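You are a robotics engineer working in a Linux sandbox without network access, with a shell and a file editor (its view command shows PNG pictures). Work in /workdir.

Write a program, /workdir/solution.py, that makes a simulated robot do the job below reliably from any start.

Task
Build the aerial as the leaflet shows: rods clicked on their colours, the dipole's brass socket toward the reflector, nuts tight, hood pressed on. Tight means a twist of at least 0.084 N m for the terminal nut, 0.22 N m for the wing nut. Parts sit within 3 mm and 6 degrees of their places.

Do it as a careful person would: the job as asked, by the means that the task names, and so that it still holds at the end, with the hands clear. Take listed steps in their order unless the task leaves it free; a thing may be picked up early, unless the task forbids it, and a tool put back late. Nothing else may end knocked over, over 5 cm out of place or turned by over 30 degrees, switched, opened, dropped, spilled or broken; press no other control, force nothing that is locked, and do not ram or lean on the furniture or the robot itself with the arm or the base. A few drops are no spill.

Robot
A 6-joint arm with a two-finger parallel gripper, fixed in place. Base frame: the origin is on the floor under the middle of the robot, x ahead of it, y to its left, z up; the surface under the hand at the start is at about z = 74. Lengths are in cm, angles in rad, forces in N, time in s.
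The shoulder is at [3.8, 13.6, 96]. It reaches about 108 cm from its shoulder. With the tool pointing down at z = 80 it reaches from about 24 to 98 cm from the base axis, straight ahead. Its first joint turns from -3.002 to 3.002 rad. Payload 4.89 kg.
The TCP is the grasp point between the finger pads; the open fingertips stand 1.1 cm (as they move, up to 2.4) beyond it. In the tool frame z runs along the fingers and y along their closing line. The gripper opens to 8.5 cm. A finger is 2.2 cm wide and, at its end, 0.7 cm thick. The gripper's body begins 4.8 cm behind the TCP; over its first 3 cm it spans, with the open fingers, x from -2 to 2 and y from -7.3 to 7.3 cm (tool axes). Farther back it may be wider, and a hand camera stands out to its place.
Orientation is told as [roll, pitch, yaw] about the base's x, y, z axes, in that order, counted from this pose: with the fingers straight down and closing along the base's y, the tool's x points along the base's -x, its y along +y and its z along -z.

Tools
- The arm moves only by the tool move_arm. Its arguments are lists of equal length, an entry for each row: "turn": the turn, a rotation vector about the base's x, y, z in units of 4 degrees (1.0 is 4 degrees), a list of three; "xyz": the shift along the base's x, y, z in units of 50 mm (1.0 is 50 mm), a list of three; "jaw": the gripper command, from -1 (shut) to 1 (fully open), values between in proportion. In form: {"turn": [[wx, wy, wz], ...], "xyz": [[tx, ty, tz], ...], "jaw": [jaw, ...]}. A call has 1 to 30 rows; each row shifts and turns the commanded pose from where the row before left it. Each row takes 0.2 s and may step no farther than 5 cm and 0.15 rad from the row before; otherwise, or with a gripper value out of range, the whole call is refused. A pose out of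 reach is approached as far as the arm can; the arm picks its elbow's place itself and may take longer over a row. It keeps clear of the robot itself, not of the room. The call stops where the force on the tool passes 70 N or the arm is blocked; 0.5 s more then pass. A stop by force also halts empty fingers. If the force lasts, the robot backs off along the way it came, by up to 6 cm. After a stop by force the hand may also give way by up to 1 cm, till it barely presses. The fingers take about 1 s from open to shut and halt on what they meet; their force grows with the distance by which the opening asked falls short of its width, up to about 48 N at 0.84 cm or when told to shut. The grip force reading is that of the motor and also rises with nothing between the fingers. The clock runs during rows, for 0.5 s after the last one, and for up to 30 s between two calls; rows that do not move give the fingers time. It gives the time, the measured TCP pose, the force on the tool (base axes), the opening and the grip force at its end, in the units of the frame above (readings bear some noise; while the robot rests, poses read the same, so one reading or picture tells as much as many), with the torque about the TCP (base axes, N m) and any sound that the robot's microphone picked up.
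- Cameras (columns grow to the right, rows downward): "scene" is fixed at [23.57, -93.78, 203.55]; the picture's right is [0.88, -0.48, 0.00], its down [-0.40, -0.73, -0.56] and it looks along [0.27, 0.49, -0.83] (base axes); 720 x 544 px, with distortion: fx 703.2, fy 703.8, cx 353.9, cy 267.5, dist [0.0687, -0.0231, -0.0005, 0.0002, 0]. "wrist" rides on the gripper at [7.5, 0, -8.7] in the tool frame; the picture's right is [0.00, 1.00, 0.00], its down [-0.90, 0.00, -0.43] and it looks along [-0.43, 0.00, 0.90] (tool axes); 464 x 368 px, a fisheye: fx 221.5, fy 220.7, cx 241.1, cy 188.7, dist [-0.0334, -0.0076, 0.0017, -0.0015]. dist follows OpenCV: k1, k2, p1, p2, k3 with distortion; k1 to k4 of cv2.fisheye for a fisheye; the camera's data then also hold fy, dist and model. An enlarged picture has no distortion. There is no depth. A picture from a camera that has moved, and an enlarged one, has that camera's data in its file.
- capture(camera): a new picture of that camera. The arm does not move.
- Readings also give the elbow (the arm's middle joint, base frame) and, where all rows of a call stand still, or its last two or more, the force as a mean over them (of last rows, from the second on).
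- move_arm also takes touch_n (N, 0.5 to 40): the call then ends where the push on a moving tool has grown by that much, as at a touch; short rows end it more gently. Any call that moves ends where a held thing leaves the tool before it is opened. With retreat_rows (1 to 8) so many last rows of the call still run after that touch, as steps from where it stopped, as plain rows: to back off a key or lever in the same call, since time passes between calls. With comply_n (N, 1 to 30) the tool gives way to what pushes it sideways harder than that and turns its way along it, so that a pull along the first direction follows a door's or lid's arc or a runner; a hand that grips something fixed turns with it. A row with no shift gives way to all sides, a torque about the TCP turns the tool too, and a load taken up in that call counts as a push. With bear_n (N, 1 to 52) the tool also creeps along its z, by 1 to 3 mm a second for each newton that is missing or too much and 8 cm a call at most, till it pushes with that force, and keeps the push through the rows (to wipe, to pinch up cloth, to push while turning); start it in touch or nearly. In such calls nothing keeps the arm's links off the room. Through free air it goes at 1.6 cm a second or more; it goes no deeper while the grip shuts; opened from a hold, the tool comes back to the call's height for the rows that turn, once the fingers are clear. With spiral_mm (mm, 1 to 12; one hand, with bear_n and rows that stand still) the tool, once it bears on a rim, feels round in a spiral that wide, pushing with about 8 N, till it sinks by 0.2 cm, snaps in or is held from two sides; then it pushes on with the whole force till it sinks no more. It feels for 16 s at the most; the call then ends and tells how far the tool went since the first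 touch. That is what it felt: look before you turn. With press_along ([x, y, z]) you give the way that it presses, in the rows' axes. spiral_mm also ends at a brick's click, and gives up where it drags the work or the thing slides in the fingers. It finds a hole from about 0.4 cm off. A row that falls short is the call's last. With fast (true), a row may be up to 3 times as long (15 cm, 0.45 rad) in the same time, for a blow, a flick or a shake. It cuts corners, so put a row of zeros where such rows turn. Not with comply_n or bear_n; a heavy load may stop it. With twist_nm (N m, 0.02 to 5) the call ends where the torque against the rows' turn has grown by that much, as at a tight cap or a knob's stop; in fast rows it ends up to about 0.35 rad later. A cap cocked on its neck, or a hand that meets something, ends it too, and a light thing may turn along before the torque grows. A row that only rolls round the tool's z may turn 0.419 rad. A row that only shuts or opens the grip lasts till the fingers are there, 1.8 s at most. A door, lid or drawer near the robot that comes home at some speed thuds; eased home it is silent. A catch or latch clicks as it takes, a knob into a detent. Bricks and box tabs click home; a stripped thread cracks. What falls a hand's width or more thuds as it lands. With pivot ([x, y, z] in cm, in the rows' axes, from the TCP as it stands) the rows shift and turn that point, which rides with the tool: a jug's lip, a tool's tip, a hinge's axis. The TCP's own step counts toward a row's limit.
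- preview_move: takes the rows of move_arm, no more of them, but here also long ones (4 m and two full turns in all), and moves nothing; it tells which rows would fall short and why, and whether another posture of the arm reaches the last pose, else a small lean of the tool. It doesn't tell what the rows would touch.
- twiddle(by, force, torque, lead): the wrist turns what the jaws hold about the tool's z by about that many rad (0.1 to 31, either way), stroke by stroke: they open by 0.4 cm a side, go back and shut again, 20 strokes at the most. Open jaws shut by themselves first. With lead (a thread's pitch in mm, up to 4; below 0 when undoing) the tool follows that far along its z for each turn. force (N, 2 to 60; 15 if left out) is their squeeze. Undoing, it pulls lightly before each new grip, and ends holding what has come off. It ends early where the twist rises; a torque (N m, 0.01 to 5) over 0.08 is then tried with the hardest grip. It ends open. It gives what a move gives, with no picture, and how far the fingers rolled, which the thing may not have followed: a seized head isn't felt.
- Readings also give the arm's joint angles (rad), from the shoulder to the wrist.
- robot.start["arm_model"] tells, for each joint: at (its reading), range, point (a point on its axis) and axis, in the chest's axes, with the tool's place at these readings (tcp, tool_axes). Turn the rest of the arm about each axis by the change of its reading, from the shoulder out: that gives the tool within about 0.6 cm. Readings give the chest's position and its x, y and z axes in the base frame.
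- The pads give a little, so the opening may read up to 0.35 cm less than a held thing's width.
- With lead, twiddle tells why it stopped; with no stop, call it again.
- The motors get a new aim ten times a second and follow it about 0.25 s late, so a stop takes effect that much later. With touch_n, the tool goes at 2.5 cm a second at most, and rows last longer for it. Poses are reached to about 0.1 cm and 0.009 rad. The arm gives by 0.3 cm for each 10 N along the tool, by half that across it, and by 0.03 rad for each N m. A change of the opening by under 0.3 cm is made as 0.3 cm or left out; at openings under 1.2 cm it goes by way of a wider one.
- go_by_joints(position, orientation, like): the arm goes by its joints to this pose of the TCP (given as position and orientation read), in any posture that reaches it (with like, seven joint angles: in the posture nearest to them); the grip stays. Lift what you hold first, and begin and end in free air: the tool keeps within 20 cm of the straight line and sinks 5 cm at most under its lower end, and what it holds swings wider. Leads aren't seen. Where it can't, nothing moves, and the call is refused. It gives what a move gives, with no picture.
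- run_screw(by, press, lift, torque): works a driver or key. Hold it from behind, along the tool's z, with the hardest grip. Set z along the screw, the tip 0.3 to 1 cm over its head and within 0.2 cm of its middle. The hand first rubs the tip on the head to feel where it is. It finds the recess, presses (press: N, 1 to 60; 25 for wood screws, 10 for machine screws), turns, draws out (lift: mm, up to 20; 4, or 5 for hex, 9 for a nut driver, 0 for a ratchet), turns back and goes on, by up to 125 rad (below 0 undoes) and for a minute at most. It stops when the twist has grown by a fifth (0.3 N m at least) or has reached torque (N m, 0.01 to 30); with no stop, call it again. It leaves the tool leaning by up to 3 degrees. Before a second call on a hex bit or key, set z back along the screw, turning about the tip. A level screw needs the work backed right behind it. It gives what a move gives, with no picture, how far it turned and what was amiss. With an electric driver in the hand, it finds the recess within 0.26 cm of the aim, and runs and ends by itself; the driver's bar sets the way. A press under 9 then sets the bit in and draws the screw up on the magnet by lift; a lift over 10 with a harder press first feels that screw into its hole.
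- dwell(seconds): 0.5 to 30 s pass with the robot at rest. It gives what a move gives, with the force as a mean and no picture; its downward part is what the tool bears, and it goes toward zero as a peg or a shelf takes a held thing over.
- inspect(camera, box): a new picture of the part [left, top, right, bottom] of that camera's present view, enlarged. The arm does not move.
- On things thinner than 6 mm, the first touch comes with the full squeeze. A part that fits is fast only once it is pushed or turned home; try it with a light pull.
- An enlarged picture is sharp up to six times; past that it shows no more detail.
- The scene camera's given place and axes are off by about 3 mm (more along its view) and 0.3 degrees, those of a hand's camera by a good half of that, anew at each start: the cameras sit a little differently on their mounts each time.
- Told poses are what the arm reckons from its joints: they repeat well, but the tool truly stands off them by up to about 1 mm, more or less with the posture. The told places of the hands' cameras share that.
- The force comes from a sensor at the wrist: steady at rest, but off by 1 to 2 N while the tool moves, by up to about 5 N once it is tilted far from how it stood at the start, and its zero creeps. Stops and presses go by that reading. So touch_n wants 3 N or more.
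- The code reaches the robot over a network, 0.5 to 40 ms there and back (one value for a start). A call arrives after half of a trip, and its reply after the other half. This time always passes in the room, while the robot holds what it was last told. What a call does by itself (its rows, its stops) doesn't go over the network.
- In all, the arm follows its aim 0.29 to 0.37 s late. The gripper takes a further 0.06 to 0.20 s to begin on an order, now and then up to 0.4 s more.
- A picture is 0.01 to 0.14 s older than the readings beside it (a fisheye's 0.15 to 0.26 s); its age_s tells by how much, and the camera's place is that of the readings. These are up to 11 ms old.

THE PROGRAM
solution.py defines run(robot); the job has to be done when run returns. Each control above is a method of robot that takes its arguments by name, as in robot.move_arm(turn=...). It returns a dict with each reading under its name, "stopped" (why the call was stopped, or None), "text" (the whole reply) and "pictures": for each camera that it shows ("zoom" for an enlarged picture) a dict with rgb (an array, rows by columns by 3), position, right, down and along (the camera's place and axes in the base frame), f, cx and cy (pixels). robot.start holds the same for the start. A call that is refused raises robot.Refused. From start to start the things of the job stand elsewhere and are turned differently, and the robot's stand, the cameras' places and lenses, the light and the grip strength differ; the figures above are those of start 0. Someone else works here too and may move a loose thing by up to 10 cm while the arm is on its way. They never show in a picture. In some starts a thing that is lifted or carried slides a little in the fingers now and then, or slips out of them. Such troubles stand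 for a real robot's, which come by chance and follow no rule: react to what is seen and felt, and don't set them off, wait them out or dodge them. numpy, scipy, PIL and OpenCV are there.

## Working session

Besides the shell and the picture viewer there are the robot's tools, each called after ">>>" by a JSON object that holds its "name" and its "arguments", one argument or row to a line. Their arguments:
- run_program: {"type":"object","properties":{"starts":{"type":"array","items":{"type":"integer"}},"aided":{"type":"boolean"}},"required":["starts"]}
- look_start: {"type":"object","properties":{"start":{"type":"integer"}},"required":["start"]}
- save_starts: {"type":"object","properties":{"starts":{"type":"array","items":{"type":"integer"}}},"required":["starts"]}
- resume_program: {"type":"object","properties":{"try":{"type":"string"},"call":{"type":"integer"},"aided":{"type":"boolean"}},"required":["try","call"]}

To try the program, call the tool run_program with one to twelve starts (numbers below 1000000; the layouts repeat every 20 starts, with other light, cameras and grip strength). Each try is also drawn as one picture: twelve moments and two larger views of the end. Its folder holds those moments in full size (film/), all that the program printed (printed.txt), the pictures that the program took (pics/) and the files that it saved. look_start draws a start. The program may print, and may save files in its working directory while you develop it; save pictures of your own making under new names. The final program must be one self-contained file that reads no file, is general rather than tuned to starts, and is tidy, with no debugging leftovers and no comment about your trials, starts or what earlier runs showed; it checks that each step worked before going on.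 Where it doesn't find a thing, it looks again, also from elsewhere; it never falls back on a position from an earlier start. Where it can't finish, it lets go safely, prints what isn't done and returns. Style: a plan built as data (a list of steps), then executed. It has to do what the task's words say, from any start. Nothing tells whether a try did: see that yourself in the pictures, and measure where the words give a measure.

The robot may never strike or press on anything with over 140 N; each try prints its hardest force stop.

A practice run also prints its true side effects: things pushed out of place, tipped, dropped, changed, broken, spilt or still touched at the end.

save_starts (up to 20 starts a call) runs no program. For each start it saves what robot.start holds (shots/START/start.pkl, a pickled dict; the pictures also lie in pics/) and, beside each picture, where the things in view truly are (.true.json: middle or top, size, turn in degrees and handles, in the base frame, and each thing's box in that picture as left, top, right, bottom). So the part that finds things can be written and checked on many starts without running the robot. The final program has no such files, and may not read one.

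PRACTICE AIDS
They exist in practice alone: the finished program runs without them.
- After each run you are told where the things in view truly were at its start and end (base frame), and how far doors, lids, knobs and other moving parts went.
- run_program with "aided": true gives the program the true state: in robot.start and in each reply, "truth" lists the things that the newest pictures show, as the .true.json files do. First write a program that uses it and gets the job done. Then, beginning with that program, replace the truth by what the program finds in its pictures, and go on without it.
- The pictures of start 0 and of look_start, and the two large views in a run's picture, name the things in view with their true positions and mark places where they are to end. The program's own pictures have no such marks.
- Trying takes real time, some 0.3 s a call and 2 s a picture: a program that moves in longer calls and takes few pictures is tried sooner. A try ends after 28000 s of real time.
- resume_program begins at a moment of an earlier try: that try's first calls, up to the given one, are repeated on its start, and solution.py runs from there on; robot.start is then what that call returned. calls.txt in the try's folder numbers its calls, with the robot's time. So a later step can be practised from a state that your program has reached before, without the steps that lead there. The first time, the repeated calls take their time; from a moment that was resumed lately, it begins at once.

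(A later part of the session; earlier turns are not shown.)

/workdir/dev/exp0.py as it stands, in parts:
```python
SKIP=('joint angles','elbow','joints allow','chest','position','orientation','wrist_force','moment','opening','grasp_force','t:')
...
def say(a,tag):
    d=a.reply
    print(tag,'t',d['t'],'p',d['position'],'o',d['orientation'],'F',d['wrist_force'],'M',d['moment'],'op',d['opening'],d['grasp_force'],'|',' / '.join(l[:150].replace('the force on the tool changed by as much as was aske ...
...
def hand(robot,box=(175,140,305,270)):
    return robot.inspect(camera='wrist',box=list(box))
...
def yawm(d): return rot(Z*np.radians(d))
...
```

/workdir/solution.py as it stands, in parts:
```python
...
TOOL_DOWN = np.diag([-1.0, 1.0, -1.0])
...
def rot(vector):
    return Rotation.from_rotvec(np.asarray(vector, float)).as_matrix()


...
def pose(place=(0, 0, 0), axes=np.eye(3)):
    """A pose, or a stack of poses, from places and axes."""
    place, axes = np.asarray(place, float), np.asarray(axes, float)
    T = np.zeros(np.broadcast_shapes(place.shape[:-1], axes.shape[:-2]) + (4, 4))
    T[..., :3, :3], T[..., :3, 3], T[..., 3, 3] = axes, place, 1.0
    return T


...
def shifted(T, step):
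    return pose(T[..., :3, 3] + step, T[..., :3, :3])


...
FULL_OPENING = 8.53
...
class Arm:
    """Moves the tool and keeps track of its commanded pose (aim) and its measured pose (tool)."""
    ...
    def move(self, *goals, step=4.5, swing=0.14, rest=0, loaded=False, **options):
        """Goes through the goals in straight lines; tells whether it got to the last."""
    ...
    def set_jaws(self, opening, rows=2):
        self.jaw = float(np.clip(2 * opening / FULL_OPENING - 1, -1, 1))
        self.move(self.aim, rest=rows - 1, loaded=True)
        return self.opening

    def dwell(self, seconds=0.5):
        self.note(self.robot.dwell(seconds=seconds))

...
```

```bash
cd /workdir; cat src/30_arm.py src/40_motion.py
```

```text
# ---------------------------------------------------------------- the arm

FULL_OPENING = 8.53


def fingertip(opening):
    """How far the fingertips stand beyond the TCP at an opening."""
    return np.sqrt(5.715 ** 2 - (opening / 2 - 0.52) ** 2) - 3.275


class Arm:
    """Moves the tool and keeps track of its commanded pose (aim) and its measured pose (tool)."""

    def __init__(self, robot):
        self.robot = robot
        self.jaw = 1.0
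        self.note(robot.start)
        self.aim, self.trust = self.tool, 4

    def note(self, reply):
        self.reply = reply
        self.tool = pose(reply["position"], Rotation.from_euler("xyz", reply["orientation"]).as_matrix() @ TOOL_DOWN)
        self.opening = reply["opening"]
        self.force = np.array(reply["wrist_force"], float)
        self.torque = np.array(reply["moment"], float)

    def rows(self, poses):
        before = np.concatenate([self.aim[None], poses[:-1]])
        turns = rotvec(poses[:, :3, :3] @ np.swapaxes(before[:, :3, :3], 1, 2))
        return dict(turn=(turns / np.radians(4)).tolist(), xyz=((poses - before)[:, :3, 3] / 5).tolist(),
                    jaw=[self.jaw] * len(poses))

    def move(self, *goals, step=4.5, swing=0.14, rest=0, loaded=False, **options):
        """Goes through the goals in straight lines; tells whether it got to the last."""
        poses = np.concatenate([line(a, b, step, swing) for a, b in zip((self.aim,) + goals, goals)]
                               + [goals[-1][None]] * rest)
        yields = "comply_n" in options or "bear_n" in options
        for first in range(0, len(poses), 30):
            part = poses[first:first + 30]
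            self.note(self.robot.move_arm(**self.rows(part), **options))
            if self.reply["stopped"] or "out of reach" in self.reply["text"]:
                self.halted(np.concatenate([self.aim[None], part]), yields)
                return False
            self.aim = part[-1]
        if yields:
            self.aim, self.trust = self.tool, 0
        elif not loaded:
            self.reckon()
        return True

    def halted(self, path, yields):
        """After a stop the commanded pose lies on the path, as far along as the tool got."""
        fine = np.concatenate([path[:1]] + [line(a, b, 0.02, 0.004) for a, b in zip(path, path[1:])])
        off = np.linalg.norm((fine - self.tool)[:, :3] * [5, 5, 5, 1], axis=(1, 2))
        on_path = not yields and off.min() < 0.25
        self.aim, self.trust = (fine[off.argmin()], min(self.trust, 3)) if on_path else (self.tool, 0)

    def reckon(self):
        """In free air the tool stands at its aim on average, so each arrival corrects the aim a little."""
        distance, angle = gap(self.aim, self.tool)
        self.trust = 0 if distance > 0.25 or angle > 0.03 else self.trust
        share = max(1 / (self.trust + 1), 0.12)
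        turn = rot(share * rotvec(self.tool[:3, :3] @ self.aim[:3, :3].T))
        self.aim = pose((self.aim + share * (self.tool - self.aim))[:3, 3], turn @ self.aim[:3, :3])
        self.trust += 1

    def set_jaws(self, opening, rows=2):
        self.jaw = float(np.clip(2 * opening / FULL_OPENING - 1, -1, 1))
        self.move(self.aim, rest=rows - 1, loaded=True)
        return self.opening

    def dwell(self, seconds=0.5):
        self.note(self.robot.dwell(seconds=seconds))

    def twiddle(self, **arguments):
        self.note(self.robot.twiddle(**arguments))
        self.aim, self.trust = self.tool, 0
        self.jaw = float(np.clip(2 * self.opening / FULL_OPENING - 1, -1, 1))


# ---------------------------------------------------------------- kinematics and free paths

class Linkage:
    """The arm's links, measured from the arm model of the start."""

    def __init__(self, start):
        model = start["arm_model"]
        points, axes = np.array(model["point"]) + start["chest position"], np.array(model["axis"])
        side = axes[1]
        self.base = points[0]
        self.upper, self.fore = (np.linalg.norm(np.cross(points[i] - points[j], side)) for i, j in ((3, 1), (4, 3)))
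        self.offsets = (points[[1, 3, 5]] - self.base) @ side
        self.wrist = abs((points[6] - points[4]) @ axes[5])
        self.hand = (np.array(model["tcp"]) - model["point"][5]) @ axes[6]
        self.limits = np.array(model["range"])[[0, 1, 3, 4, 5, 6]] + [0.17, -0.17]

    def solve(self, T):
        """For tool poses: joint angles, whether they are in reach, and the places of shoulder, elbow and wrists."""
        z = T[..., :3, 2]
        centre = T[..., :3, 3] - self.hand * z
        d = centre - self.base
        q1 = np.arctan2(d[..., 1], d[..., 0]) - np.arcsin(np.clip(self.offsets[2] / np.hypot(d[..., 0], d[..., 1]), -1, 1))
        out = np.stack([np.cos(q1), np.sin(q1), 0 * q1], -1)
        side = np.cross(Z, out)
        link = unit(np.cross(z, side))
        inner = centre - self.wrist * link
        r, h = np.sum((inner - self.base) * out, -1), inner[..., 2] - self.base[2]
        bend = np.arccos(np.clip((r * r + h * h - self.upper ** 2 - self.fore ** 2) / (2 * self.upper * self.fore), -1, 1))
        q2 = np.arctan2(r, h) - np.arctan2(self.fore * np.sin(bend), self.upper + self.fore * np.cos(bend))
        dip = np.arctan2(-link[..., 2], np.sum(link * out, -1))
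        x = T[..., :3, 0]
        q = np.stack([q1, q2, bend, q2 + bend - dip, np.arccos(np.clip(np.sum(z * side, -1), -1, 1)),
                      np.arctan2(-np.sum(x * np.cross(z, link), -1), -np.sum(x * link, -1))], -1)
        fine = ((q > self.limits[:, 0]) & (q < self.limits[:, 1])).all(-1) & (np.sin(q[..., 4]) > 0.35) & (r > 12)
        elbow = self.base + self.upper * (np.sin(q2)[..., None] * out + np.cos(q2)[..., None] * Z)
        places = [self.base + self.offsets[0] * side, elbow + self.offsets[0] * side, elbow + self.offsets[1] * side,
                  inner + (self.offsets[1] - self.offsets[2]) * side, inner, centre]
        return q, fine, np.stack(places, -2)

    def sweep(self, A, B):
        """Poses from A to B that swing round the base, with the last joint going the way that its range allows."""
        ends = np.array([A, B])
        q = self.solve(ends)[0]
        d = ends[:, :3, 3] - self.base
        keys = np.c_[np.arctan2(d[:, 1], d[:, 0]), np.hypot(d[:, 0], d[:, 1]), d[:, 2],
                     q[:, 0], q[:, 1] + q[:, 2] - q[:, 3], q[:, 4:]]
        change = np.abs(keys[1] - keys[0])
        n = int(np.ceil(max(np.linalg.norm(change[:3] * [keys[:, 1].max(), 1, 1]) / 4.2,
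                            np.linalg.norm([keys[1, 3] - keys[0, 3] - keys[1, 6] + keys[0, 6], *change[4:6]]) / 0.125, 1)))
        azimuth, radius, height, q1, dip, q5, q6 = np.linspace(keys[0], keys[1], n + 1).T[..., None]
        axes = rot(q1 * Z) @ rot(dip * Y) @ rot((np.pi / 2 - q5) * X) @ TOOL_DOWN @ rot(q6 * Z)
        path = pose(self.base + np.c_[radius * np.cos(azimuth), radius * np.sin(azimuth), height], axes)
        path[-1] = B
        return path[1:]

    def balls(self, places):
        """Centres of balls of radius ARM_RADIUS that cover the links."""
        link = unit(places[..., 5, :] - places[..., 4, :])
        joins = [(1, 2, 0.0), (1, 2, 1.0), (0, 1, 0.6), (4, 5, 0.0), (4, 5, 0.5), (4, 5, 1.0), (3, 4, -0.15), (3, 4, 0.5)]
        joins += [(2, 3, share) for share in np.linspace(0.15, 1, 8)]
        centres = [places[..., a, :] * (1 - share) + places[..., b, :] * share for a, b, share in joins]
        return np.stack(centres + [places[..., 4, :] - 2 * link], -2)


ARM_RADIUS = 5.6


def hand_balls(opening):
    """Rows of place and radius, in the tool's frame, of points and balls that cover the hand."""
    tip, y = fingertip(opening), opening / 2
    knee = np.array([5.5 + 0.13 * y, -6.3 - 0.55 * y])
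    side = [(x, y + dy, tip - dz, 0) for x in np.linspace(-1.1, 1.1, 5) for dy in (0, 0.7) for dz in (0, 0.5, 1, 1.6, 2.3, 3, 3.8)]
    side += [(x, y + 0.9, tip - dz, 0.4) for x in both(0.4) for dz in (1.05, 1.8, 2.6, 3.4)]
    side += [(x, y + dy, tip - dz, 0.75) for x in both(0.7) for dy, dz in ((0.8, 4.5), (1.7, 4.7), (2.5, 5.1))]
    side += [(x, *p, 0.85) for x in both(0.6) for p in np.linspace((y + 2.5, tip - 5.1), knee, 5)[1:]]
    side += [(x, *p, 0.8) for x in both(1.2) for p in np.linspace((y + 0.8, tip - 4.5), (1.3, -7.7), 5)[1:]]
    side += [(0, 2.3, -8.3, 2.0), (0, 1.2, -6.8, 2.0), (-4.2, 1.2, -9.2, 1.35), (-4.2, 1.2, -11.2, 1.35)]
    middle = [(0, 0, z, 4.2) for z in (-13.5, -17, -20.5)] + [(*(2.9 * n[:2]), -10.8, 1.0) for n in ring(1, 9, 12)]
    middle += [(8.2, 0, -10.15, 2.15), (5.3, 0, -11.4, 1.0)]
    return np.concatenate([side, np.array(side) * [1, -1, 1, 1], middle])


class Thing:
    """A thing on the bench: its kind, its pose (None while unknown) and whether it is built in."""

    def __init__(self, name, kind=None):
        self.name, self.kind = name, kind or name
        self.shape = SHAPES[self.kind]
        self.pose, self.built = None, False

    def middle(self):
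        return at(self.pose, self.shape.middle)

    def distance(self, points, within, T=None):
        """Distances of points from the thing, cut off at within."""
        local = carry(inv(self.pose if T is None else T), points)
        within = np.broadcast_to(np.asarray(within, float), len(local))
        near = (np.maximum(self.shape.low - local, local - self.shape.high).max(-1) < within).nonzero()[0]
        result = within.copy()
        for first in range(0, len(near), 20000):
            some = near[first:first + 20000]
            result[some] = np.minimum(self.shape.distances(local[some]).min(0), within[some])
        return result


Load = namedtuple("Load", "thing hold")


class Room:
    """The things on the bench, and the room that they leave for the arm."""

    FAR = 3.0

    def __init__(self, linkage, things):
        self.linkage, self.things = linkage, things
        self.walls = []

    def others(self, *skip):
        return [t for t in self.things.values() if t.pose is not None and t not in skip]

    def clearance(self, points, radii=0.0, skip=(), bench=True):
        """The least gap, for each set of balls, to the bench and the things on it."""
        flat = points.reshape(-1, 3)
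        radii = np.broadcast_to(radii, points.shape[:-1]).ravel()
        gaps = np.minimum(flat[:, 2] - BENCH_Z - radii, self.FAR) if bench else np.full(len(flat), self.FAR)
        low, high = flat.min(0) - radii.max() - self.FAR, flat.max(0) + radii.max() + self.FAR
        for thing in self.others(*skip):
            corners = carry(thing.pose, thing.shape.hull)
            if (corners.min(0) < high).all() and (corners.max(0) > low).all():
                gaps = np.minimum(gaps, thing.distance(flat, radii + self.FAR) - radii)
        for normal, offset in self.walls:
            gaps = np.minimum(gaps, offset - flat @ normal - radii)
        return gaps.reshape(points.shape[:-1]).min(-1)

    def hand_gap(self, tools, opening, skip=(), bench=True):
        balls = hand_balls(opening)
        return self.clearance(carry(tools, balls[:, :3]), balls[:, 3], skip, bench)

    def arm_gap(self, tools):
        """The links' least gap to the room and to the hand; below zero out of reach."""
        _, fine, places = self.linkage.solve(tools)
        balls = self.linkage.balls(places)
        camera = at(tools, (8.2, 0, -10.15))[..., None, :]
        own = np.linalg.norm(balls - camera, axis=-1).min(-1) - ARM_RADIUS - 2.2
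        stand = np.linalg.norm((tools[..., :3, 3] - self.linkage.base)[..., :2], axis=-1) - 22
        return np.where(fine, np.minimum(np.minimum(own, stand), self.clearance(balls, ARM_RADIUS)), -9.0)

    def gap(self, tools, opening, load=None):
        """The least gap of arm, hand and load at each tool pose."""
        skip = (load.thing,) if load else ()
        gaps = np.minimum(self.arm_gap(tools), self.hand_gap(tools, opening, skip))
        if load:
            gaps = np.minimum(gaps, self.clearance(carry(tools @ load.hold, load.thing.shape.outline), 0.0, skip))
        return gaps

    def passable(self, path, opening, load, margin):
        """Whether a path keeps the margin; near its ends it may be as tight as they are."""
        halves = [line(a, b, 1.5, 0.1) for a, b in zip(path, path[1:])]
        fine = np.concatenate([path[:1]] + halves)
        if not self.linkage.solve(fine[1:])[1].all():
            return False
        gaps = self.gap(fine, opening, load)
        run = np.r_[0, np.cumsum(np.linalg.norm(np.diff(fine[:, :3, 3], axis=0), axis=1))]
        needed = np.minimum(margin, np.minimum(gaps[0] + 0.1 * run, gaps[-1] + 0.1 * (run[-1] - run)) - 0.15)
        return bool((gaps >= needed)[1:].all())

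    def raised(self, T, height, opening, load):
        """T lifted till hand and load are that high above the bench, and drawn in where the reach ends."""
        balls = hand_balls(opening)
        lowest = (carry(T, balls[:, :3])[:, 2] - balls[:, 3]).min()
        if load:
            lowest = min(lowest, carry(T @ load.hold, load.thing.shape.hull)[:, 2].min())
        inward = unit((self.linkage.base - T[:3, 3]) * [1, 1, 0])
        tries = shifted(T, max(BENCH_Z + height - lowest, 0) * Z + np.array([0, 2, 4, 7, 11, 16, 22])[:, None] * inward)
        return tries[np.argmax(self.arm_gap(tries) > 1.5)]

    def route(self, A, B, opening, load=None):
        """A free path from A to B, or None."""
        for height, inner in ((0, False), (5, False), (11, False), (16, False), (16, True), (22, True), (30, False), (30, True)):
            up, down = (self.raised(T, height, opening, load) for T in (A, B))
            stops = [up, down]
            if inner:
                stops[1:1] = [shifted(T, unit((self.linkage.base - T[:3, 3]) * [1, 1, 0])
                                      * max(np.linalg.norm((T[:3, 3] - self.linkage.base)[:2]) - 45, 0)) for T in stops]
            legs = [line(A, up, 4.2, 1)] if gap(A, up)[0] > 0.01 else []
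            legs += [self.linkage.sweep(a, b) for a, b in zip(stops, stops[1:])]
            legs += [line(down, B, 4.2, 1)] if gap(down, B)[0] > 0.01 else []
            path = np.concatenate([A[None]] + legs)
            if self.passable(path, opening, load, 2.0):
                return path[1:]
        return None
```

```bash
cd /workdir; cat dev/exp0.py; echo ------; cat dev/e1.py; echo -----; cat dev/last.sh dev/mont.py dev/meas.py
```

```text
SKIP=('joint angles','elbow','joints allow','chest','position','orientation','wrist_force','moment','opening','grasp_force','t:')
import pickle
def say(a,tag):
    d=a.reply
    print(tag,'t',d['t'],'p',d['position'],'o',d['orientation'],'F',d['wrist_force'],'M',d['moment'],'op',d['opening'],d['grasp_force'],'|',' / '.join(l[:150].replace('the force on the tool changed by as much as was asked; the commanded pose now lies on the row\'s line, as far along as the tool got','touch') for l in d['text'].split('\n') if not l.startswith(SKIP)))
def grasp(tip,close,approach,width):
    z=unit(approach); y=unit(close); R=np.c_[np.cross(y,z),y,z]
    return pose(np.array(tip,float)-z*fingertip(width),R)
def hand(robot,box=(175,140,305,270)):
    return robot.inspect(camera='wrist',box=list(box))
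def szoom(robot,P,rad,cam=None):
    cam=dict(position=np.array([23.57,-93.78,203.55]),right=np.array([0.8756,-0.4831,0]),down=np.array([-0.401,-0.7267,-0.5579]),along=np.array([0.2695,0.4884,-0.8299]),f=703.2,cx=353.9,cy=267.5)
    d=np.array(P)-cam['position']; z=d@cam['along']
    u,v=cam['cx']+cam['f']*(d@cam['right'])/z, cam['cy']+cam['f']*(d@cam['down'])/z; h=cam['f']*rad/z
    return robot.inspect(camera='scene',box=[float(x) for x in (u-h*1.3,v-h,u+h*1.3,v+h)])
def yawm(d): return rot(Z*np.radians(d))
JIG=pose([66.3,4.93,74],yawm(-90))
FLIP=pose(axes=yawm(180))
START={'arm_model':{'at': [0.15778, 0.03019, 0.0, 1.84481, 1.87466, 1.5701, 0.15725], 'range': [[-2.96706, 2.96706], [-1.65806, 1.95477], [0.0, 0.0], [0.03491, 2.86234], [-1.15192, 4.76475], [-2.96706, 2.96706], [-3.05433, 3.05433]], 'point': [[6.0, 0.0, 0.0], [3.83, 13.63, 0.0], [3.83, 13.63, 0.0], [7.16, 0.89, 42.48], [44.09, 6.77, 30.73], [42.1, 19.31, 30.73], [51.97, 20.89, 20.73]], 'axis': [[0.0, 0.0, 1.0], [-0.1572, 0.9876, 0.0], [0.0, 0.0, 0.0], [-0.1572, 0.9876, 0.0], [0.1572, -0.9876, 0.0], [-0.9876, -0.1572, 0.0006], [-0.0007, 0.0006, -1.0]], 'tcp': [51.96, 20.9, 6.52]},'chest position':[0,0,96]}
TH={k:Thing(k) for k in ('jig','leaflet','short batten')}
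TH['jig'].pose=JIG; TH['leaflet'].pose=pose([96.2,-9.2,74],yawm(-80));TH['short batten'].pose=pose([62.8,-35,74],yawm(-90))
LK=Linkage(START); ROOM=Room(LK,TH)
def go(a,P):
    path=ROOM.route(ROOM.raised(a.aim,0,a.opening,None) if 0 else a.aim,ROOM.raised(P,10,a.opening,None),a.opening)
    if path is None: print('NO ROUTE',LK.solve(P)[:2],ROOM.gap(P[None],a.opening),ROOM.gap(a.aim[None],a.opening)); raise SystemExit
    a.move(*path,P,step=4.9,swing=.149)
def best(g,*Ts):
    c=[g,g@FLIP]
    sc=[min(min(ROOM.arm_gap((T@x)[None])[0],1)*5+ROOM.hand_gap((T@x)[None],2,skip=(TH['jig'],))[0]*0-abs(LK.solve(T@x)[0][5])+(T@x)[2,0]*0.5 for T in Ts) for x in c]
    return c[int(np.argmax(sc))]
def pick(a,G,pre,back=3,name='',squeeze=0):
    a.jaw=2*pre/FULL_OPENING-1
    go(a,shifted(G,-back*G[:3,2]))
    a.move(G,touch_n=6,step=.5); say(a,name+' down')
    a.set_jaws(squeeze,3); say(a,name+' shut')
    a.move(shifted(a.aim,Z*1),step=.5); a.move(shifted(a.aim,Z*9))
def over(a,G,h=2):
    go(a,shifted(G,Z*h))
def flipgrasp(close,up,top,c1,th,width):
    # up: part direction that is up now; top: direction that is to be up; c1: finger's lowest corner at the pick
    ap=-np.sin(th)*top-np.cos(th)*up; e=-np.cos(th)*top+np.sin(th)*up
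    return grasp(np.array(c1)+1.1*e,close,ap,width)
def setdown(a,robot,S,g,pre):
    G=S@g; over(a,G,1.5); hand(robot)
    a.move(shifted(G,-Z*.6),touch_n=4,step=.2); say(a,'setdown'); print('  goal',G[:3,3].round(2))
    a.set_jaws(pre); a.move(shifted(a.aim,-4*a.aim[:3,2])); hand(robot)
    a.move(shifted(a.aim,6*Z))
def bestspot(g,p):
    c=[pose(p,yawm(y)) for y in range(0,360,15)]
    return max(c,key=lambda S:min(ROOM.gap((S@g)[None],3)[0],0)*5+min(ROOM.arm_gap((S@g)[None])[0],3)-abs(LK.solve(S@g)[0][5])*.3-abs(LK.solve(S@g)[0][4]-1.57))
------
def run(robot):
    a=Arm(robot)
    z=84.35
    def G(yaw,z): return pose([66.28,12.78,z],yawm(yaw)@TOOL_DOWN)
    a.move(G(33,z),G(123,z),swing=.41)
    a.dwell(1); print('zero',a.torque)
    a.set_jaws(0); say(a,'regrip')
    for i in range(24):
        a.move(a.aim@pose(axes=rot(Z*.2)),loaded=True,rest=2)
        print(a.reply['orientation'][2],a.torque,a.force,[l for l in a.reply['text'].split('\n') if not l.startswith(SKIP)])
    a.set_jaws(4.6); say(a,'open'); hand(robot)
    a.move(shifted(a.aim,Z*5)); hand(robot)
-----
#!/bin/bash
# montage of the zoom pictures of the newest run: last.sh cols scale [first count]
R=$(ls -d runs/* | tail -1); F=($(ls $R/pics/*zoom.png)); echo $R ${#F[@]} pics; tail -1 $R/calls.txt
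python3 dev/mont.py tmp/m1.png $1 $2 ${F[@]:${3:-0}:${4:-99}}
import cv2,sys,numpy as np
def mont(files,cols,scale,out,labels=None):
    ims=[]
    for i,f in enumerate(files):
        im=cv2.imread(f) if isinstance(f,str) else f
        im=cv2.resize(im,None,fx=scale,fy=scale,interpolation=cv2.INTER_AREA if scale<1 else cv2.INTER_CUBIC)
        lab=labels[i] if labels else (f.split('/')[-3]+'/'+f.split('/')[-1] if isinstance(f,str) and f.count('/')>1 else str(i))
        cv2.putText(im,lab,(3,14),0,0.45,(0,255,255),1)
        ims.append(im)
    h=max(i.shape[0] for i in ims);w=max(i.shape[1] for i in ims)
    rows=(len(ims)+cols-1)//cols
    M=np.zeros((rows*h,cols*w,3),np.uint8)
    for i,im in enumerate(ims):
        M[i//cols*h:i//cols*h+im.shape[0],i%cols*w:i%cols*w+im.shape[1]]=im
    cv2.imwrite(out,M)
if __name__=='__main__':
    mont(sys.argv[4:],int(sys.argv[2]),float(sys.argv[3]),sys.argv[1])
import json,cv2,numpy as np,glob
from scipy.spatial.transform import Rotation as Rot
def load(f):
    c=json.load(open(f[:-4]+'.json'))
    for k in ('position','right','down','along'): c[k]=np.array(c[k])
    c['bgr']=cv2.imread(f); c['rgb']=c['bgr'][:,:,::-1].copy(); return c
def proj(c,P):
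    d=np.asarray(P)-c['position']; z=d@c['along']
    return np.stack([c['cx']+c['f']*(d@c['right'])/z,c['cy']+c['f']*(d@c['down'])/z],-1)
def ortho(c,o,ex,ey,xr,yr,s,grid=1.0,gamma=1.0):
    xs=np.arange(xr[0],xr[1],1/s); ys=np.arange(yr[1],yr[0],-1/s)
    P=np.asarray(o)+xs[None,:,None]*np.asarray(ex)+ys[:,None,None]*np.asarray(ey)
    uv=proj(c,P).astype(np.float32)
    im=cv2.remap(c['bgr'],uv[...,0],uv[...,1],cv2.INTER_CUBIC)
    im=(255*(im/255.)**gamma).astype(np.uint8)
    ov=im.copy()
    for x in np.arange(np.ceil(xr[0]/grid)*grid,xr[1],grid):
        u=int(round((x-xr[0])*s)); cv2.line(ov,(u,0),(u,im.shape[0]),(0,255,255),1); cv2.putText(im,'%g'%round(x,2),(u+1,im.shape[0]-3),0,0.38,(0,255,255),1)
    for y in np.arange(np.ceil(yr[0]/grid)*grid,yr[1],grid):
        u=int(round((yr[1]-y)*s)); cv2.line(ov,(0,u),(im.shape[1],u),(0,255,255),1); cv2.putText(im,'%g'%round(y,2),(1,u-2),0,0.38,(0,255,255),1)
    return cv2.addWeighted(im,0.7,ov,0.3,0)
def tri(obs):
    A=np.zeros((3,3));b=np.zeros(3);L=[]
    for c,(u,v) in obs:
        d=c['along']+c['right']*(u-c['cx'])/c['f']+c['down']*(v-c['cy'])/c['f']; d/=np.linalg.norm(d)
        M=np.eye(3)-np.outer(d,d); A+=M; b+=M@c['position']; L.append((M,c['position']))
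    X=np.linalg.solve(A,b); return X,[round(float(np.linalg.norm(M@(X-p))),3) for M,p in L]
```

```bash
cd /workdir; cat runs/013_start0/printed.txt; tail -8 runs/013_start0/calls.txt; ls runs/013_start0 runs/013_start0/pics
```

```text
zero [ 0.08 -0.02  0.01]
regrip t 167.0 p [66.3, 12.79, 84.37] o [-0.002, -0.005, 2.143] F [1.3, 0.7, -0.1] M [0.06, -0.07, 0.02] op 0.29 42.9 | mean force: [0.49, 0.12, 0.1]
1.944 [0.1  0.01 0.04] [-0.1 -0.8  0.3] ['mean force: [-0.04, -0.61, 0.25]']
1.745 [0.05 0.   0.03] [-0.3 -0.5 -0.2] ['mean force: [-0.19, -0.48, -0.08]']
1.548 [0.05 0.01 0.02] [-0.3 -0.3 -0.1] ['mean force: [-0.3, -0.37, -0.04]']
1.349 [ 0.06 -0.04  0.03] [-0.5 -0.3  0.5] ['mean force: [-0.3, -0.43, 0.43]']
1.145 [0.05 0.05 0.06] [ 0.1 -0.2  0. ] ['mean force: [0.04, -0.35, -0.12]']
0.948 [0.04 0.09 0.03] [ 0.4 -0.1 -0.2] ['mean force: [0.31, -0.17, -0.02]']
0.749 [0.11 0.09 0.05] [-2.4  0.8 -0.2] ['mean force: [-2.59, 0.81, -0.01]']
0.545 [ 0.17 -0.01  0.04] [-3.5  0.3  0.2] ['mean force: [-3.26, 0.39, 0.28]']
0.347 [0.13 0.14 0.06] [-2.2  0.8  0.8] ['mean force: [-2.4, 0.86, 0.68]']
0.15 [0.12 0.01 0.05] [-3.2  0.7  0.3] ['mean force: [-3.19, 0.78, 0.33]']
-0.058 [0.12 0.   0.07] [-3.   0.7 -0.1] ['mean force: [-3.0, 0.77, 0.33]']
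-0.256 [0.05 0.11 0.05] [-2.4  1.2  0.1] ['mean force: [-2.7, 1.02, 0.23]']
-0.456 [ 0.1  -0.04  0.06] [-1.5  3.2  0.4] ['mean force: [-1.58, 3.26, 0.33]']
-0.653 [ 0.17 -0.02  0.04] [-0.9  3.   0.3] ['mean force: [-1.15, 3.14, 0.21]']
-0.85 [ 0.08 -0.03  0.07] [-1.7  3.4  0.4] ['mean force: [-1.63, 3.33, 0.37]']
-1.057 [0.24 0.14 0.07] [-1.   2.8  0.5] ['mean force: [-1.27, 2.98, 0.38]']
-1.255 [0.14 0.03 0.06] [-1.5  3.6 -0.1] ['mean force: [-1.52, 3.41, 0.04]']
-1.452 [-0.03 -0.04  0.05] [-1.5  3.7 -0.1] ['mean force: [-1.31, 3.56, 0.13]']
-1.653 [0.08 0.05 0.06] [-1.1  3.1  0.6] ['mean force: [-1.22, 3.13, 0.46]']
-1.854 [0.08 0.01 0.05] [1.4 2.2 0.1] ['mean force: [0.08, 2.98, 0.13]']
-2.054 [0.02 0.01 0.06] [2.  2.4 0.5] ['mean force: [1.97, 2.38, 0.39]']
-2.253 [0.05 0.03 0.04] [ 2.1  2.2 -0.1] ['mean force: [2.13, 2.13, 0.01]']
-2.452 [ 0.16 -0.01  0.05] [2.1 2.  0.4] ['mean force: [2.0, 1.94, 0.24]']
-2.66 [ 0.21 -0.14  0.04] [1.2 2.2 0.1] ['mean force: [1.22, 2.05, 0.03]']
open t 204.3 p [66.26, 12.75, 84.36] o [-0.002, 0.005, -2.66] F [0.1, -0.3, 0.0] M [0.04, 0.02, 0.01] op 4.61 0.1 | mean force: [0.27, 0.13, -0.16]
119 198.2 s move_arm
120 199.7 s move_arm
121 201.1 s move_arm
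122 202.6 s move_arm
123 204.3 s move_arm
124 204.3 s inspect
125 205.4 s move_arm
126 205.4 s inspect
runs/013_start0:
calls.txt
film
film.png
pics
printed.txt
solution.py

runs/013_start0/pics:
155_zoom.json
155_zoom.png
157_zoom.json
157_zoom.png
```

View /workdir/start0/pics/000_scene.png

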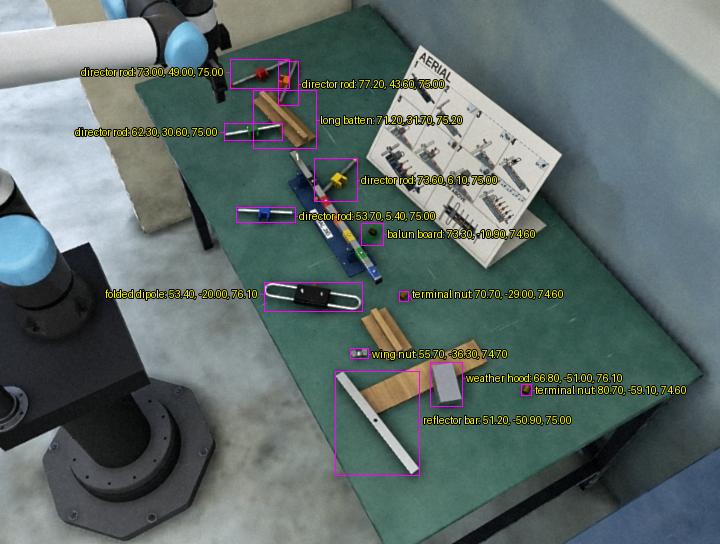

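```bash
cd /workdir; cat > dev/e1.py <<'EOF'
def run(robot):
    a=Arm(robot)
    z=84.3
    def G(yaw,z): return pose([66.28,12.76,z],yawm(yaw)@TOOL_DOWN)
    a.jaw=2*4.6/FULL_OPENING-1
    a.move(G(-60,z+5),G(30,z+5),G(118,z+5),swing=.41)
    a.move(G(118,z))
    yaw=118
    for k in range(12):
        a.set_jaws(0); say(a,'regrip')
        ok=a.move(a.aim@pose((0,0,.025),rot(Z*np.pi/2)),a.aim@pose((0,0,.05),rot(Z*np.pi*.999)),swing=.3,loaded=True,twist_nm=.16); say(a,'turn')
        if not ok:
            for i in range(8):
                a.dwell(.5); print('  ',a.reply['orientation'][2],a.torque,a.force)
                if a.torque[2]>.42: break
                a.move(a.aim@pose(axes=rot(Z*.08)),loaded=True,rest=2); say(a,'more')
            break
        a.set_jaws(4.6)
        a.move(a.aim@pose(axes=rot(-Z*np.pi/2)),a.aim@pose(axes=rot(-Z*np.pi*.999)),swing=.41)
    a.set_jaws(4.6); say(a,'open'); hand(robot)
    a.move(shifted(a.aim,Z*5)); hand(robot)
EOF
cat src/10*.py src/20*.py src/30*.py src/40*.py dev/exp0.py dev/e1.py > solution.py
```

```text
(no output)
```

>>> {"name": "resume_program", "arguments": {
  "try": "013_start0",
  "call": 126
}}

```text
start 0: the program ran to its end; ended at 269 s after 40 calls; force stops 0; side effects: none; picture: runs/014_start0/film.png
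truly, at the start (base frame, cm): reflector bar middle [51.2, -50.9, 75.0], turned -173.0 degrees; balun board middle [73.3, -10.9, 74.6], turned -63.0 degrees; wing nut middle [55.7, -36.3, 74.7], turned 161.0 degrees; folded dipole middle [53.4, -20.0, 76.1], turned -129.0 degrees; terminal nut middle [80.7, -59.1, 74.6], turned -151.0 degrees; terminal nut middle [70.7, -29.0, 74.6], turned -158.0 degrees; weather hood middle [66.8, -51.0, 76.1], turned 162.0 degrees; director rod middle [73.0, 49.0, 75.0], turned 93.0 degrees; director rod middle [77.2, 43.6, 75.0], turned 49.0 degrees; director rod middle [73.6, 6.1, 75.0], turned 92.0 degrees; director rod middle [62.3, 30.6, 75.0], turned 163.0 degrees; director rod middle [53.7, 5.4, 75.0], turned 56.0 degrees; long batten middle [71.2, 31.7, 75.2], turned -82.0 degrees
truly, at the end (base frame, cm): reflector bar middle [66.3, 12.7, 79.8], turned -89.0 degrees; balun board middle [73.3, -10.9, 74.6], turned -63.0 degrees; wing nut middle [66.3, 12.8, 81.7], turned 10.0 degrees; folded dipole middle [53.4, -20.0, 76.1], turned -129.0 degrees; terminal nut middle [80.7, -59.1, 74.6], turned -151.0 degrees; terminal nut middle [70.7, -29.0, 74.6], turned -158.0 degrees; weather hood middle [66.8, -51.0, 76.1], turned 162.0 degrees; director rod middle [73.0, 49.0, 75.0], turned 93.0 degrees; director rod middle [73.6, 6.1, 75.0], turned 92.0 degrees; director rod middle [62.3, 30.6, 75.0], turned 163.0 degrees; director rod middle [53.7, 5.4, 75.0], turned 56.0 degrees; long batten middle [71.2, 31.7, 75.2], turned -82.0 degrees; leaflet middle [96.2, -9.2, 87.3], turned -80.0 degrees
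1 p [66.23, 12.86, 84.25] o [0.0, 0.005, -1.072] F [-0.1, 3.5, 0.2] M [0.14, 0.01, 0.05] op 3.71 48.0 | 
regrip t 237.9 p [66.29, 12.75, 84.41] o [0.0, -0.003, 2.065] F [1.5, -0.2, 3.7] M [0.04, -0.07, 0.02] op 0.0 37.5 | mean force: [0.15, -0.54, 4.83]
turn t 241.0 p [66.26, 12.81, 84.39] o [0.003, 0.006, -1.073] F [1.9, 1.8, 4.0] M [0.12, -0.01, 0.06] op 0.0 37.9 | 
regrip t 246.8 p [66.3, 12.73, 84.43] o [0.002, -0.005, 2.065] F [0.9, -0.5, 2.6] M [0.07, -0.03, 0.02] op 0.0 38.1 | mean force: [-0.16, -0.52, 4.99] / stopped in row 1: the held thing left the tool; the commanded pose is now the measured one
turn t 248.2 p [66.28, 12.71, 84.55] o [0.002, -0.005, 1.442] F [0.1, -1.0, 2.8] M [0.13, 0.07, 0.04] op 0.0 37.8 | stopped in row 5: the torque grew by the amount asked; the commanded pose is now the measured one
   1.457 [0.07 0.01 0.02] [-0.1 -0.6  2.7]
more t 250.5 p [66.27, 12.72, 84.54] o [0.0, -0.005, 1.384] F [-0.3, -0.1, 2.7] M [0.06, 0.01, 0.06] op 0.0 37.7 | mean force: [-0.25, -0.22, 2.61]
   1.384 [0.05 0.   0.04] [-0.2 -0.1  2.4]
more t 252.8 p [66.27, 12.72, 84.54] o [0.0, -0.005, 1.304] F [-0.1, -0.4, 3.0] M [0.07, 0.03, 0.07] op 0.0 37.8 | mean force: [-0.03, -0.5, 3.0]
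   1.304 [0.07 0.06 0.07] [ 0.3 -0.3  2.8]
more t 255.0 p [66.26, 12.72, 84.54] o [0.0, -0.005, 1.227] F [-0.4, -0.5, 3.2] M [0.1, -0.03, 0.11] op 0.0 38.1 | mean force: [-0.37, -0.51, 3.24]
   1.227 [ 0.03 -0.01  0.1 ] [-0.4 -0.4  3.5]
more t 257.3 p [66.25, 12.73, 84.54] o [0.0, -0.005, 1.146] F [0.3, -0.7, 3.0] M [0.12, 0.05, 0.18] op 0.0 37.4 | mean force: [0.4, -0.73, 3.03]
   1.143 [0.12 0.09 0.1 ] [ 0.3 -1.   3.2]
more t 259.6 p [66.24, 12.73, 84.54] o [0.0, -0.005, 1.068] F [0.1, -0.4, 2.5] M [0.07, 0.03, 0.17] op 0.0 37.8 | mean force: [-0.03, -0.74, 2.74]
   1.068 [0.02 0.07 0.12] [ 0.  -0.7  2.8]
more t 261.9 p [66.23, 12.73, 84.54] o [0.0, -0.005, 0.991] F [0.1, -1.0, 3.0] M [0.12, 0.01, 0.23] op 0.0 37.8 | mean force: [-0.02, -0.95, 3.17]
   0.988 [0.13 0.03 0.19] [ 0.3 -0.9  2.9]
more t 264.2 p [66.24, 12.74, 84.54] o [0.004, -0.004, 0.911] F [-2.6, 0.4, 3.5] M [0.12, 0.05, 0.3] op 0.0 37.5 | mean force: [-2.15, 0.39, 3.4]
   0.909 [0.12 0.06 0.28] [-2.6  0.6  3.6]
more t 266.5 p [66.23, 12.74, 84.55] o [0.003, -0.004, 0.829] F [-0.8, -0.3, 3.7] M [0.06, 0.0, 0.31] op 0.0 37.6 | mean force: [-0.28, -0.43, 3.02]
open t 268.1 p [66.25, 12.73, 84.44] o [0.003, -0.003, 0.82] F [0.1, -0.4, -0.1] M [0.06, 0.0, 0.01] op 4.61 0.0 | mean force: [-0.21, -0.44, 0.62]
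```

```bash
cd /workdir; cat runs/014_start0/printed.txt | cut -c1-260 | head -12; dev/last.sh 2 1
```

```text
regrip t 211.1 p [66.26, 12.79, 84.36] o [-0.003, -0.005, 2.061] F [1.1, 0.3, 1.1] M [0.11, -0.13, 0.01] op 3.71 47.7 | mean force: [0.94, 0.01, 0.92]
turn t 214.2 p [66.27, 12.84, 84.28] o [-0.003, 0.002, -1.075] F [-1.2, 3.0, 1.3] M [0.19, 0.0, 0.05] op 3.71 48.0 | 
regrip t 219.8 p [66.29, 12.76, 84.3] o [0.0, -0.005, 2.066] F [2.0, 0.5, 0.8] M [0.08, -0.01, 0.0] op 3.71 47.9 | mean force: [1.41, 0.07, 0.52]
turn t 223.3 p [66.22, 12.88, 84.25] o [0.0, 0.0, -1.077] F [-0.7, 3.3, 0.3] M [0.18, -0.02, 0.05] op 3.71 47.5 | 
regrip t 229.0 p [66.29, 12.76, 84.31] o [-0.003, -0.01, 2.067] F [0.8, -0.5, 0.3] M [0.12, 0.06, 0.03] op 3.71 48.3 | mean force: [0.63, -0.54, 0.44]
turn t 232.1 p [66.23, 12.86, 84.25] o [0.0, 0.005, -1.072] F [-0.1, 3.5, 0.2] M [0.14, 0.01, 0.05] op 3.71 48.0 | 
regrip t 237.9 p [66.29, 12.75, 84.41] o [0.0, -0.003, 2.065] F [1.5, -0.2, 3.7] M [0.04, -0.07, 0.02] op 0.0 37.5 | mean force: [0.15, -0.54, 4.83]
turn t 241.0 p [66.26, 12.81, 84.39] o [0.003, 0.006, -1.073] F [1.9, 1.8, 4.0] M [0.12, -0.01, 0.06] op 0.0 37.9 | 
regrip t 246.8 p [66.3, 12.73, 84.43] o [0.002, -0.005, 2.065] F [0.9, -0.5, 2.6] M [0.07, -0.03, 0.02] op 0.0 38.1 | mean force: [-0.16, -0.52, 4.99] / stopped in row 1: the held thing left the tool; the commanded pose is now the measured one
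turn t 248.2 p [66.28, 12.71, 84.55] o [0.002, -0.005, 1.442] F [0.1, -1.0, 2.8] M [0.13, 0.07, 0.04] op 0.0 37.8 | stopped in row 5: the torque grew by the amount asked; the commanded pose is now the measured one
   1.457 [0.07 0.01 0.02] [-0.1 -0.6  2.7]
more t 250.5 p [66.27, 12.72, 84.54] o [0.0, -0.005, 1.384] F [-0.3, -0.1, 2.7] M [0.06, 0.01, 0.06] op 0.0 37.7 | mean force: [-0.25, -0.22, 2.61]
runs/014_start0 3 pics
166 269.2 s inspect
```

View /workdir/tmp/m1.png

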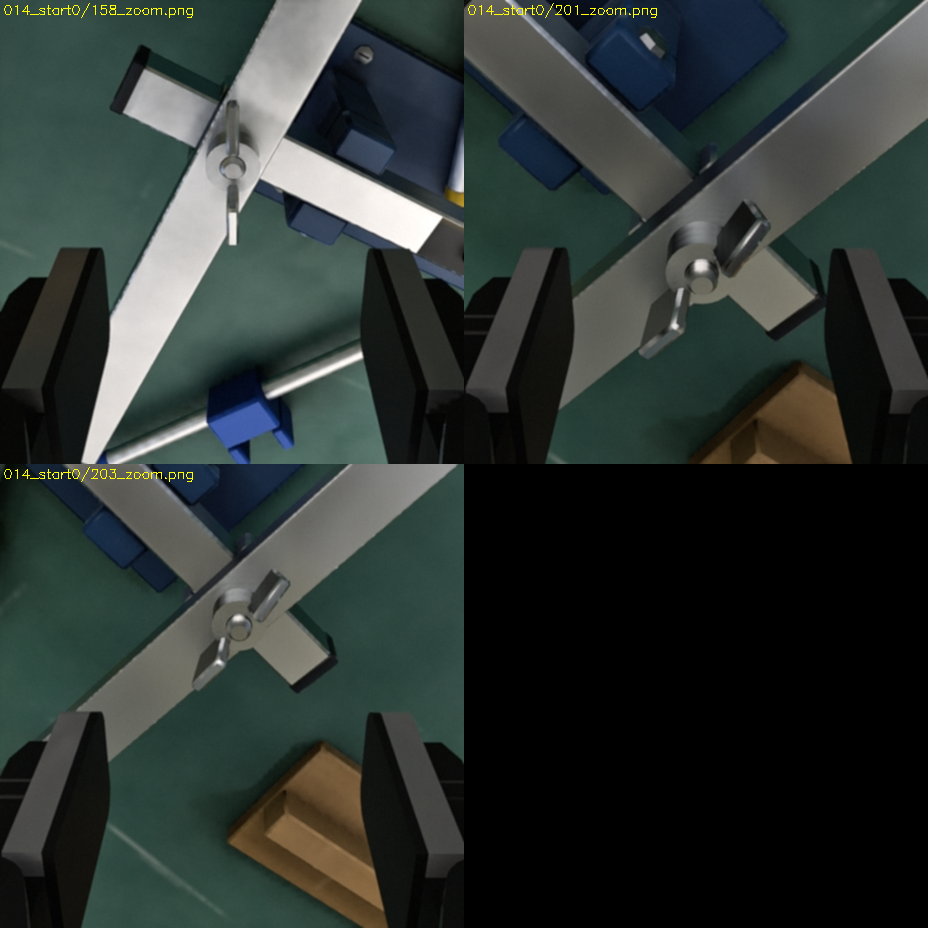

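```bash
cd /workdir; cat > dev/e1.py <<'EOF'
def run(robot):
    a=Arm(robot)
    z=83.6
    def G(yaw,z): return pose([66.28,12.76,z],yawm(yaw)@TOOL_DOWN)
    a.jaw=2*4.8/FULL_OPENING-1
    a.move(G(100,z+5),swing=.41)
    a.move(G(100,z))
    a.set_jaws(0); say(a,'regrip'); hand(robot)
    for i in range(26):
        a.move(a.aim@pose(axes=rot(Z*.08)),loaded=True,rest=1); d=a.reply
        print(d['orientation'][2],a.torque,a.force,d['opening'],[l for l in a.reply['text'].split('\n') if not l.startswith(SKIP+('mean force',))])
    hand(robot)
    a.set_jaws(4.6); say(a,'open'); hand(robot)
    a.move(shifted(a.aim,Z*5))
EOF
cat src/10*.py src/20*.py src/30*.py src/40*.py dev/exp0.py dev/e1.py > solution.py
```

```text
(no output)
```

>>> {"name": "resume_program", "arguments": {
  "try": "014_start0",
  "call": 166
}}

```text
start 0: the program crashed; ended at 269 s after 1 calls; force stops 0; side effects: none; picture: runs/015_start0/film.png
truly, at the start (base frame, cm): reflector bar middle [51.2, -50.9, 75.0], turned -173.0 degrees; balun board middle [73.3, -10.9, 74.6], turned -63.0 degrees; wing nut middle [55.7, -36.3, 74.7], turned 161.0 degrees; folded dipole middle [53.4, -20.0, 76.1], turned -129.0 degrees; terminal nut middle [80.7, -59.1, 74.6], turned -151.0 degrees; terminal nut middle [70.7, -29.0, 74.6], turned -158.0 degrees; weather hood middle [66.8, -51.0, 76.1], turned 162.0 degrees; director rod middle [73.0, 49.0, 75.0], turned 93.0 degrees; director rod middle [77.2, 43.6, 75.0], turned 49.0 degrees; director rod middle [73.6, 6.1, 75.0], turned 92.0 degrees; director rod middle [62.3, 30.6, 75.0], turned 163.0 degrees; director rod middle [53.7, 5.4, 75.0], turned 56.0 degrees; long batten middle [71.2, 31.7, 75.2], turned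 -82.0 degrees
truly, at the end (base frame, cm): reflector bar middle [66.3, 12.7, 79.8], turned -89.0 degrees; balun board middle [73.3, -10.9, 74.6], turned -63.0 degrees; wing nut middle [66.3, 12.8, 81.7], turned 10.0 degrees; folded dipole middle [53.4, -20.0, 76.1], turned -129.0 degrees; terminal nut middle [80.7, -59.1, 74.6], turned -151.0 degrees; terminal nut middle [70.7, -29.0, 74.6], turned -158.0 degrees; weather hood middle [66.8, -51.0, 76.1], turned 162.0 degrees; director rod middle [73.0, 49.0, 75.0], turned 93.0 degrees; director rod middle [73.6, 6.1, 75.0], turned 92.0 degrees; director rod middle [62.3, 30.6, 75.0], turned 163.0 degrees; director rod middle [53.7, 5.4, 75.0], turned 56.0 degrees; long batten middle [71.2, 31.7, 75.2], turned -82.0 degrees; leaflet middle [96.2, -9.2, 87.3], turned -80.0 degrees
Traceback (most recent call last):
  File "solution.py", line 602, in run
    a.move(G(100,z+5),swing=.41)
    ~~~~~~^^^^^^^^^^^^^^^^^^^^^^
  File "solution.py", line 313, in move
    self.note(self.robot.move_arm(**self.rows(part), **options))
              ~~~~~~~~~~~~~~~~~~~^^^^^^^^^^^^^^^^^^^^^^^^^^^^^^
Refused: row 1 steps farther than a row can; nothing moved
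```

```bash
cd /workdir; sed -i 's/a.move(G(100,z+5),swing=.41)/a.move(G(100,z+5))/' dev/e1.py
cat src/10*.py src/20*.py src/30*.py src/40*.py dev/exp0.py dev/e1.py > solution.py
```

```text
(no output)
```

>>> {"name": "resume_program", "arguments": {
  "try": "014_start0",
  "call": 166
}}

```text
start 0: the program ran to its end; ended at 305 s after 34 calls; force stops 0; side effects: none; picture: runs/016_start0/film.png
truly, at the start (base frame, cm): reflector bar middle [51.2, -50.9, 75.0], turned -173.0 degrees; balun board middle [73.3, -10.9, 74.6], turned -63.0 degrees; wing nut middle [55.7, -36.3, 74.7], turned 161.0 degrees; folded dipole middle [53.4, -20.0, 76.1], turned -129.0 degrees; terminal nut middle [80.7, -59.1, 74.6], turned -151.0 degrees; terminal nut middle [70.7, -29.0, 74.6], turned -158.0 degrees; weather hood middle [66.8, -51.0, 76.1], turned 162.0 degrees; director rod middle [73.0, 49.0, 75.0], turned 93.0 degrees; director rod middle [77.2, 43.6, 75.0], turned 49.0 degrees; director rod middle [73.6, 6.1, 75.0], turned 92.0 degrees; director rod middle [62.3, 30.6, 75.0], turned 163.0 degrees; director rod middle [53.7, 5.4, 75.0], turned 56.0 degrees; long batten middle [71.2, 31.7, 75.2], turned -82.0 degrees
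truly, at the end (base frame, cm): reflector bar middle [66.3, 12.7, 79.8], turned -89.0 degrees; balun board middle [73.3, -10.9, 74.6], turned -63.0 degrees; wing nut middle [66.3, 12.8, 81.7], turned 5.0 degrees; folded dipole middle [53.4, -20.0, 76.1], turned -129.0 degrees; terminal nut middle [80.7, -59.1, 74.6], turned -151.0 degrees; terminal nut middle [70.7, -29.0, 74.6], turned -158.0 degrees; weather hood middle [66.8, -51.0, 76.1], turned 162.0 degrees; director rod middle [73.0, 49.0, 75.0], turned 93.0 degrees; director rod middle [77.2, 43.6, 75.0], turned 49.0 degrees; director rod middle [73.6, 6.1, 75.0], turned 92.0 degrees; director rod middle [62.3, 30.6, 75.0], turned 163.0 degrees; director rod middle [53.7, 5.4, 75.0], turned 56.0 degrees; long batten middle [71.2, 31.7, 75.2], turned -82.0 degrees; leaflet middle [96.2, -9.2, 87.3], turned -80.0 degrees
regrip t 274.1 p [66.27, 12.78, 83.56] o [0.005, 0.004, 1.743] F [0.1, -0.8, 1.2] M [0.03, 0.47, 0.01] op 3.67 48.0 | mean force: [-0.88, -0.95, 1.89]
1.679 [ 0.13 -0.09  0.31] [-3.9  0.4  1.8] 3.67 []
1.595 [0.02 0.1  0.31] [-1.8 -2.1  0.7] 3.67 []
1.517 [ 0.14 -0.02  0.19] [-3.4  0.   0.9] 3.67 []
1.428 [0.09 0.03 0.04] [-3.3  0.   0.5] 3.6 []
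1.345 [ 0.09 -0.02 -0.12] [-3.2  0.7  0.6] 3.53 []
1.262 [ 0.11  0.17 -0.28] [-3.4  0.3  1. ] 3.46 []
1.189 [-0.03 -0.02  0.02] [-4.1  1.2  1.2] 1.3 []
1.108 [0.26 0.22 0.04] [-3.  -0.5  1. ] 1.3 []
1.027 [0.06 0.11 0.05] [-3.1  0.2  0.9] 1.3 []
0.948 [0.17 0.08 0.06] [-3.3 -0.1  0.6] 1.3 []
0.871 [0.1 0.  0.1] [-3.4 -0.3  0.3] 1.3 []
0.792 [0.09 0.   0.19] [-3.8  0.2  0.4] 1.3 []
0.716 [0.14 0.15 0.21] [-2.9  0.4  0.3] 1.3 []
0.635 [-0.03  0.12  0.24] [-2.7  0.2  0.4] 1.3 []
0.558 [-0.07  0.06  0.26] [-3.   0.8  0.4] 1.3 []
0.476 [0.05 0.06 0.24] [-2.4  0.7  0.2] 1.33 []
0.394 [ 0.09 -0.02  0.19] [ 0.2 -0.5  0.3] 1.37 []
0.318 [ 0.11 -0.05  0.2 ] [-0.3 -0.8  0.6] 1.37 []
0.23 [0.05 0.   0.15] [ 0.2 -0.7 -0.1] 1.37 []
0.15 [0.08 0.06 0.1 ] [ 0.6 -0.9  0.5] 1.37 []
0.069 [0.03 0.06 0.01] [ 0.5 -1.   0.3] 1.33 []
-0.016 [ 0.05 -0.02 -0.04] [ 0.2 -0.8 -0.1] 1.33 []
-0.091 [-0.03  0.01  0.04] [-0.1 -0.2  0.6] 1.3 []
-0.158 [ 0.13 -0.14  0.31] [-0.6 -0.5  0.4] 1.3 []
-0.239 [0.14 0.05 0.31] [-1.2 -1.4  1.8] 1.3 []
-0.318 [0.05 0.08 0.41] [-1.4 -0.8  2. ] 1.3 []
open t 304.2 p [66.33, 12.81, 83.53] o [-0.002, 0.003, -0.332] F [0.1, -0.2, 0.2] M [0.02, 0.03, 0.0] op 4.57 0.1 | mean force: [0.19, -0.33, 0.2]
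```

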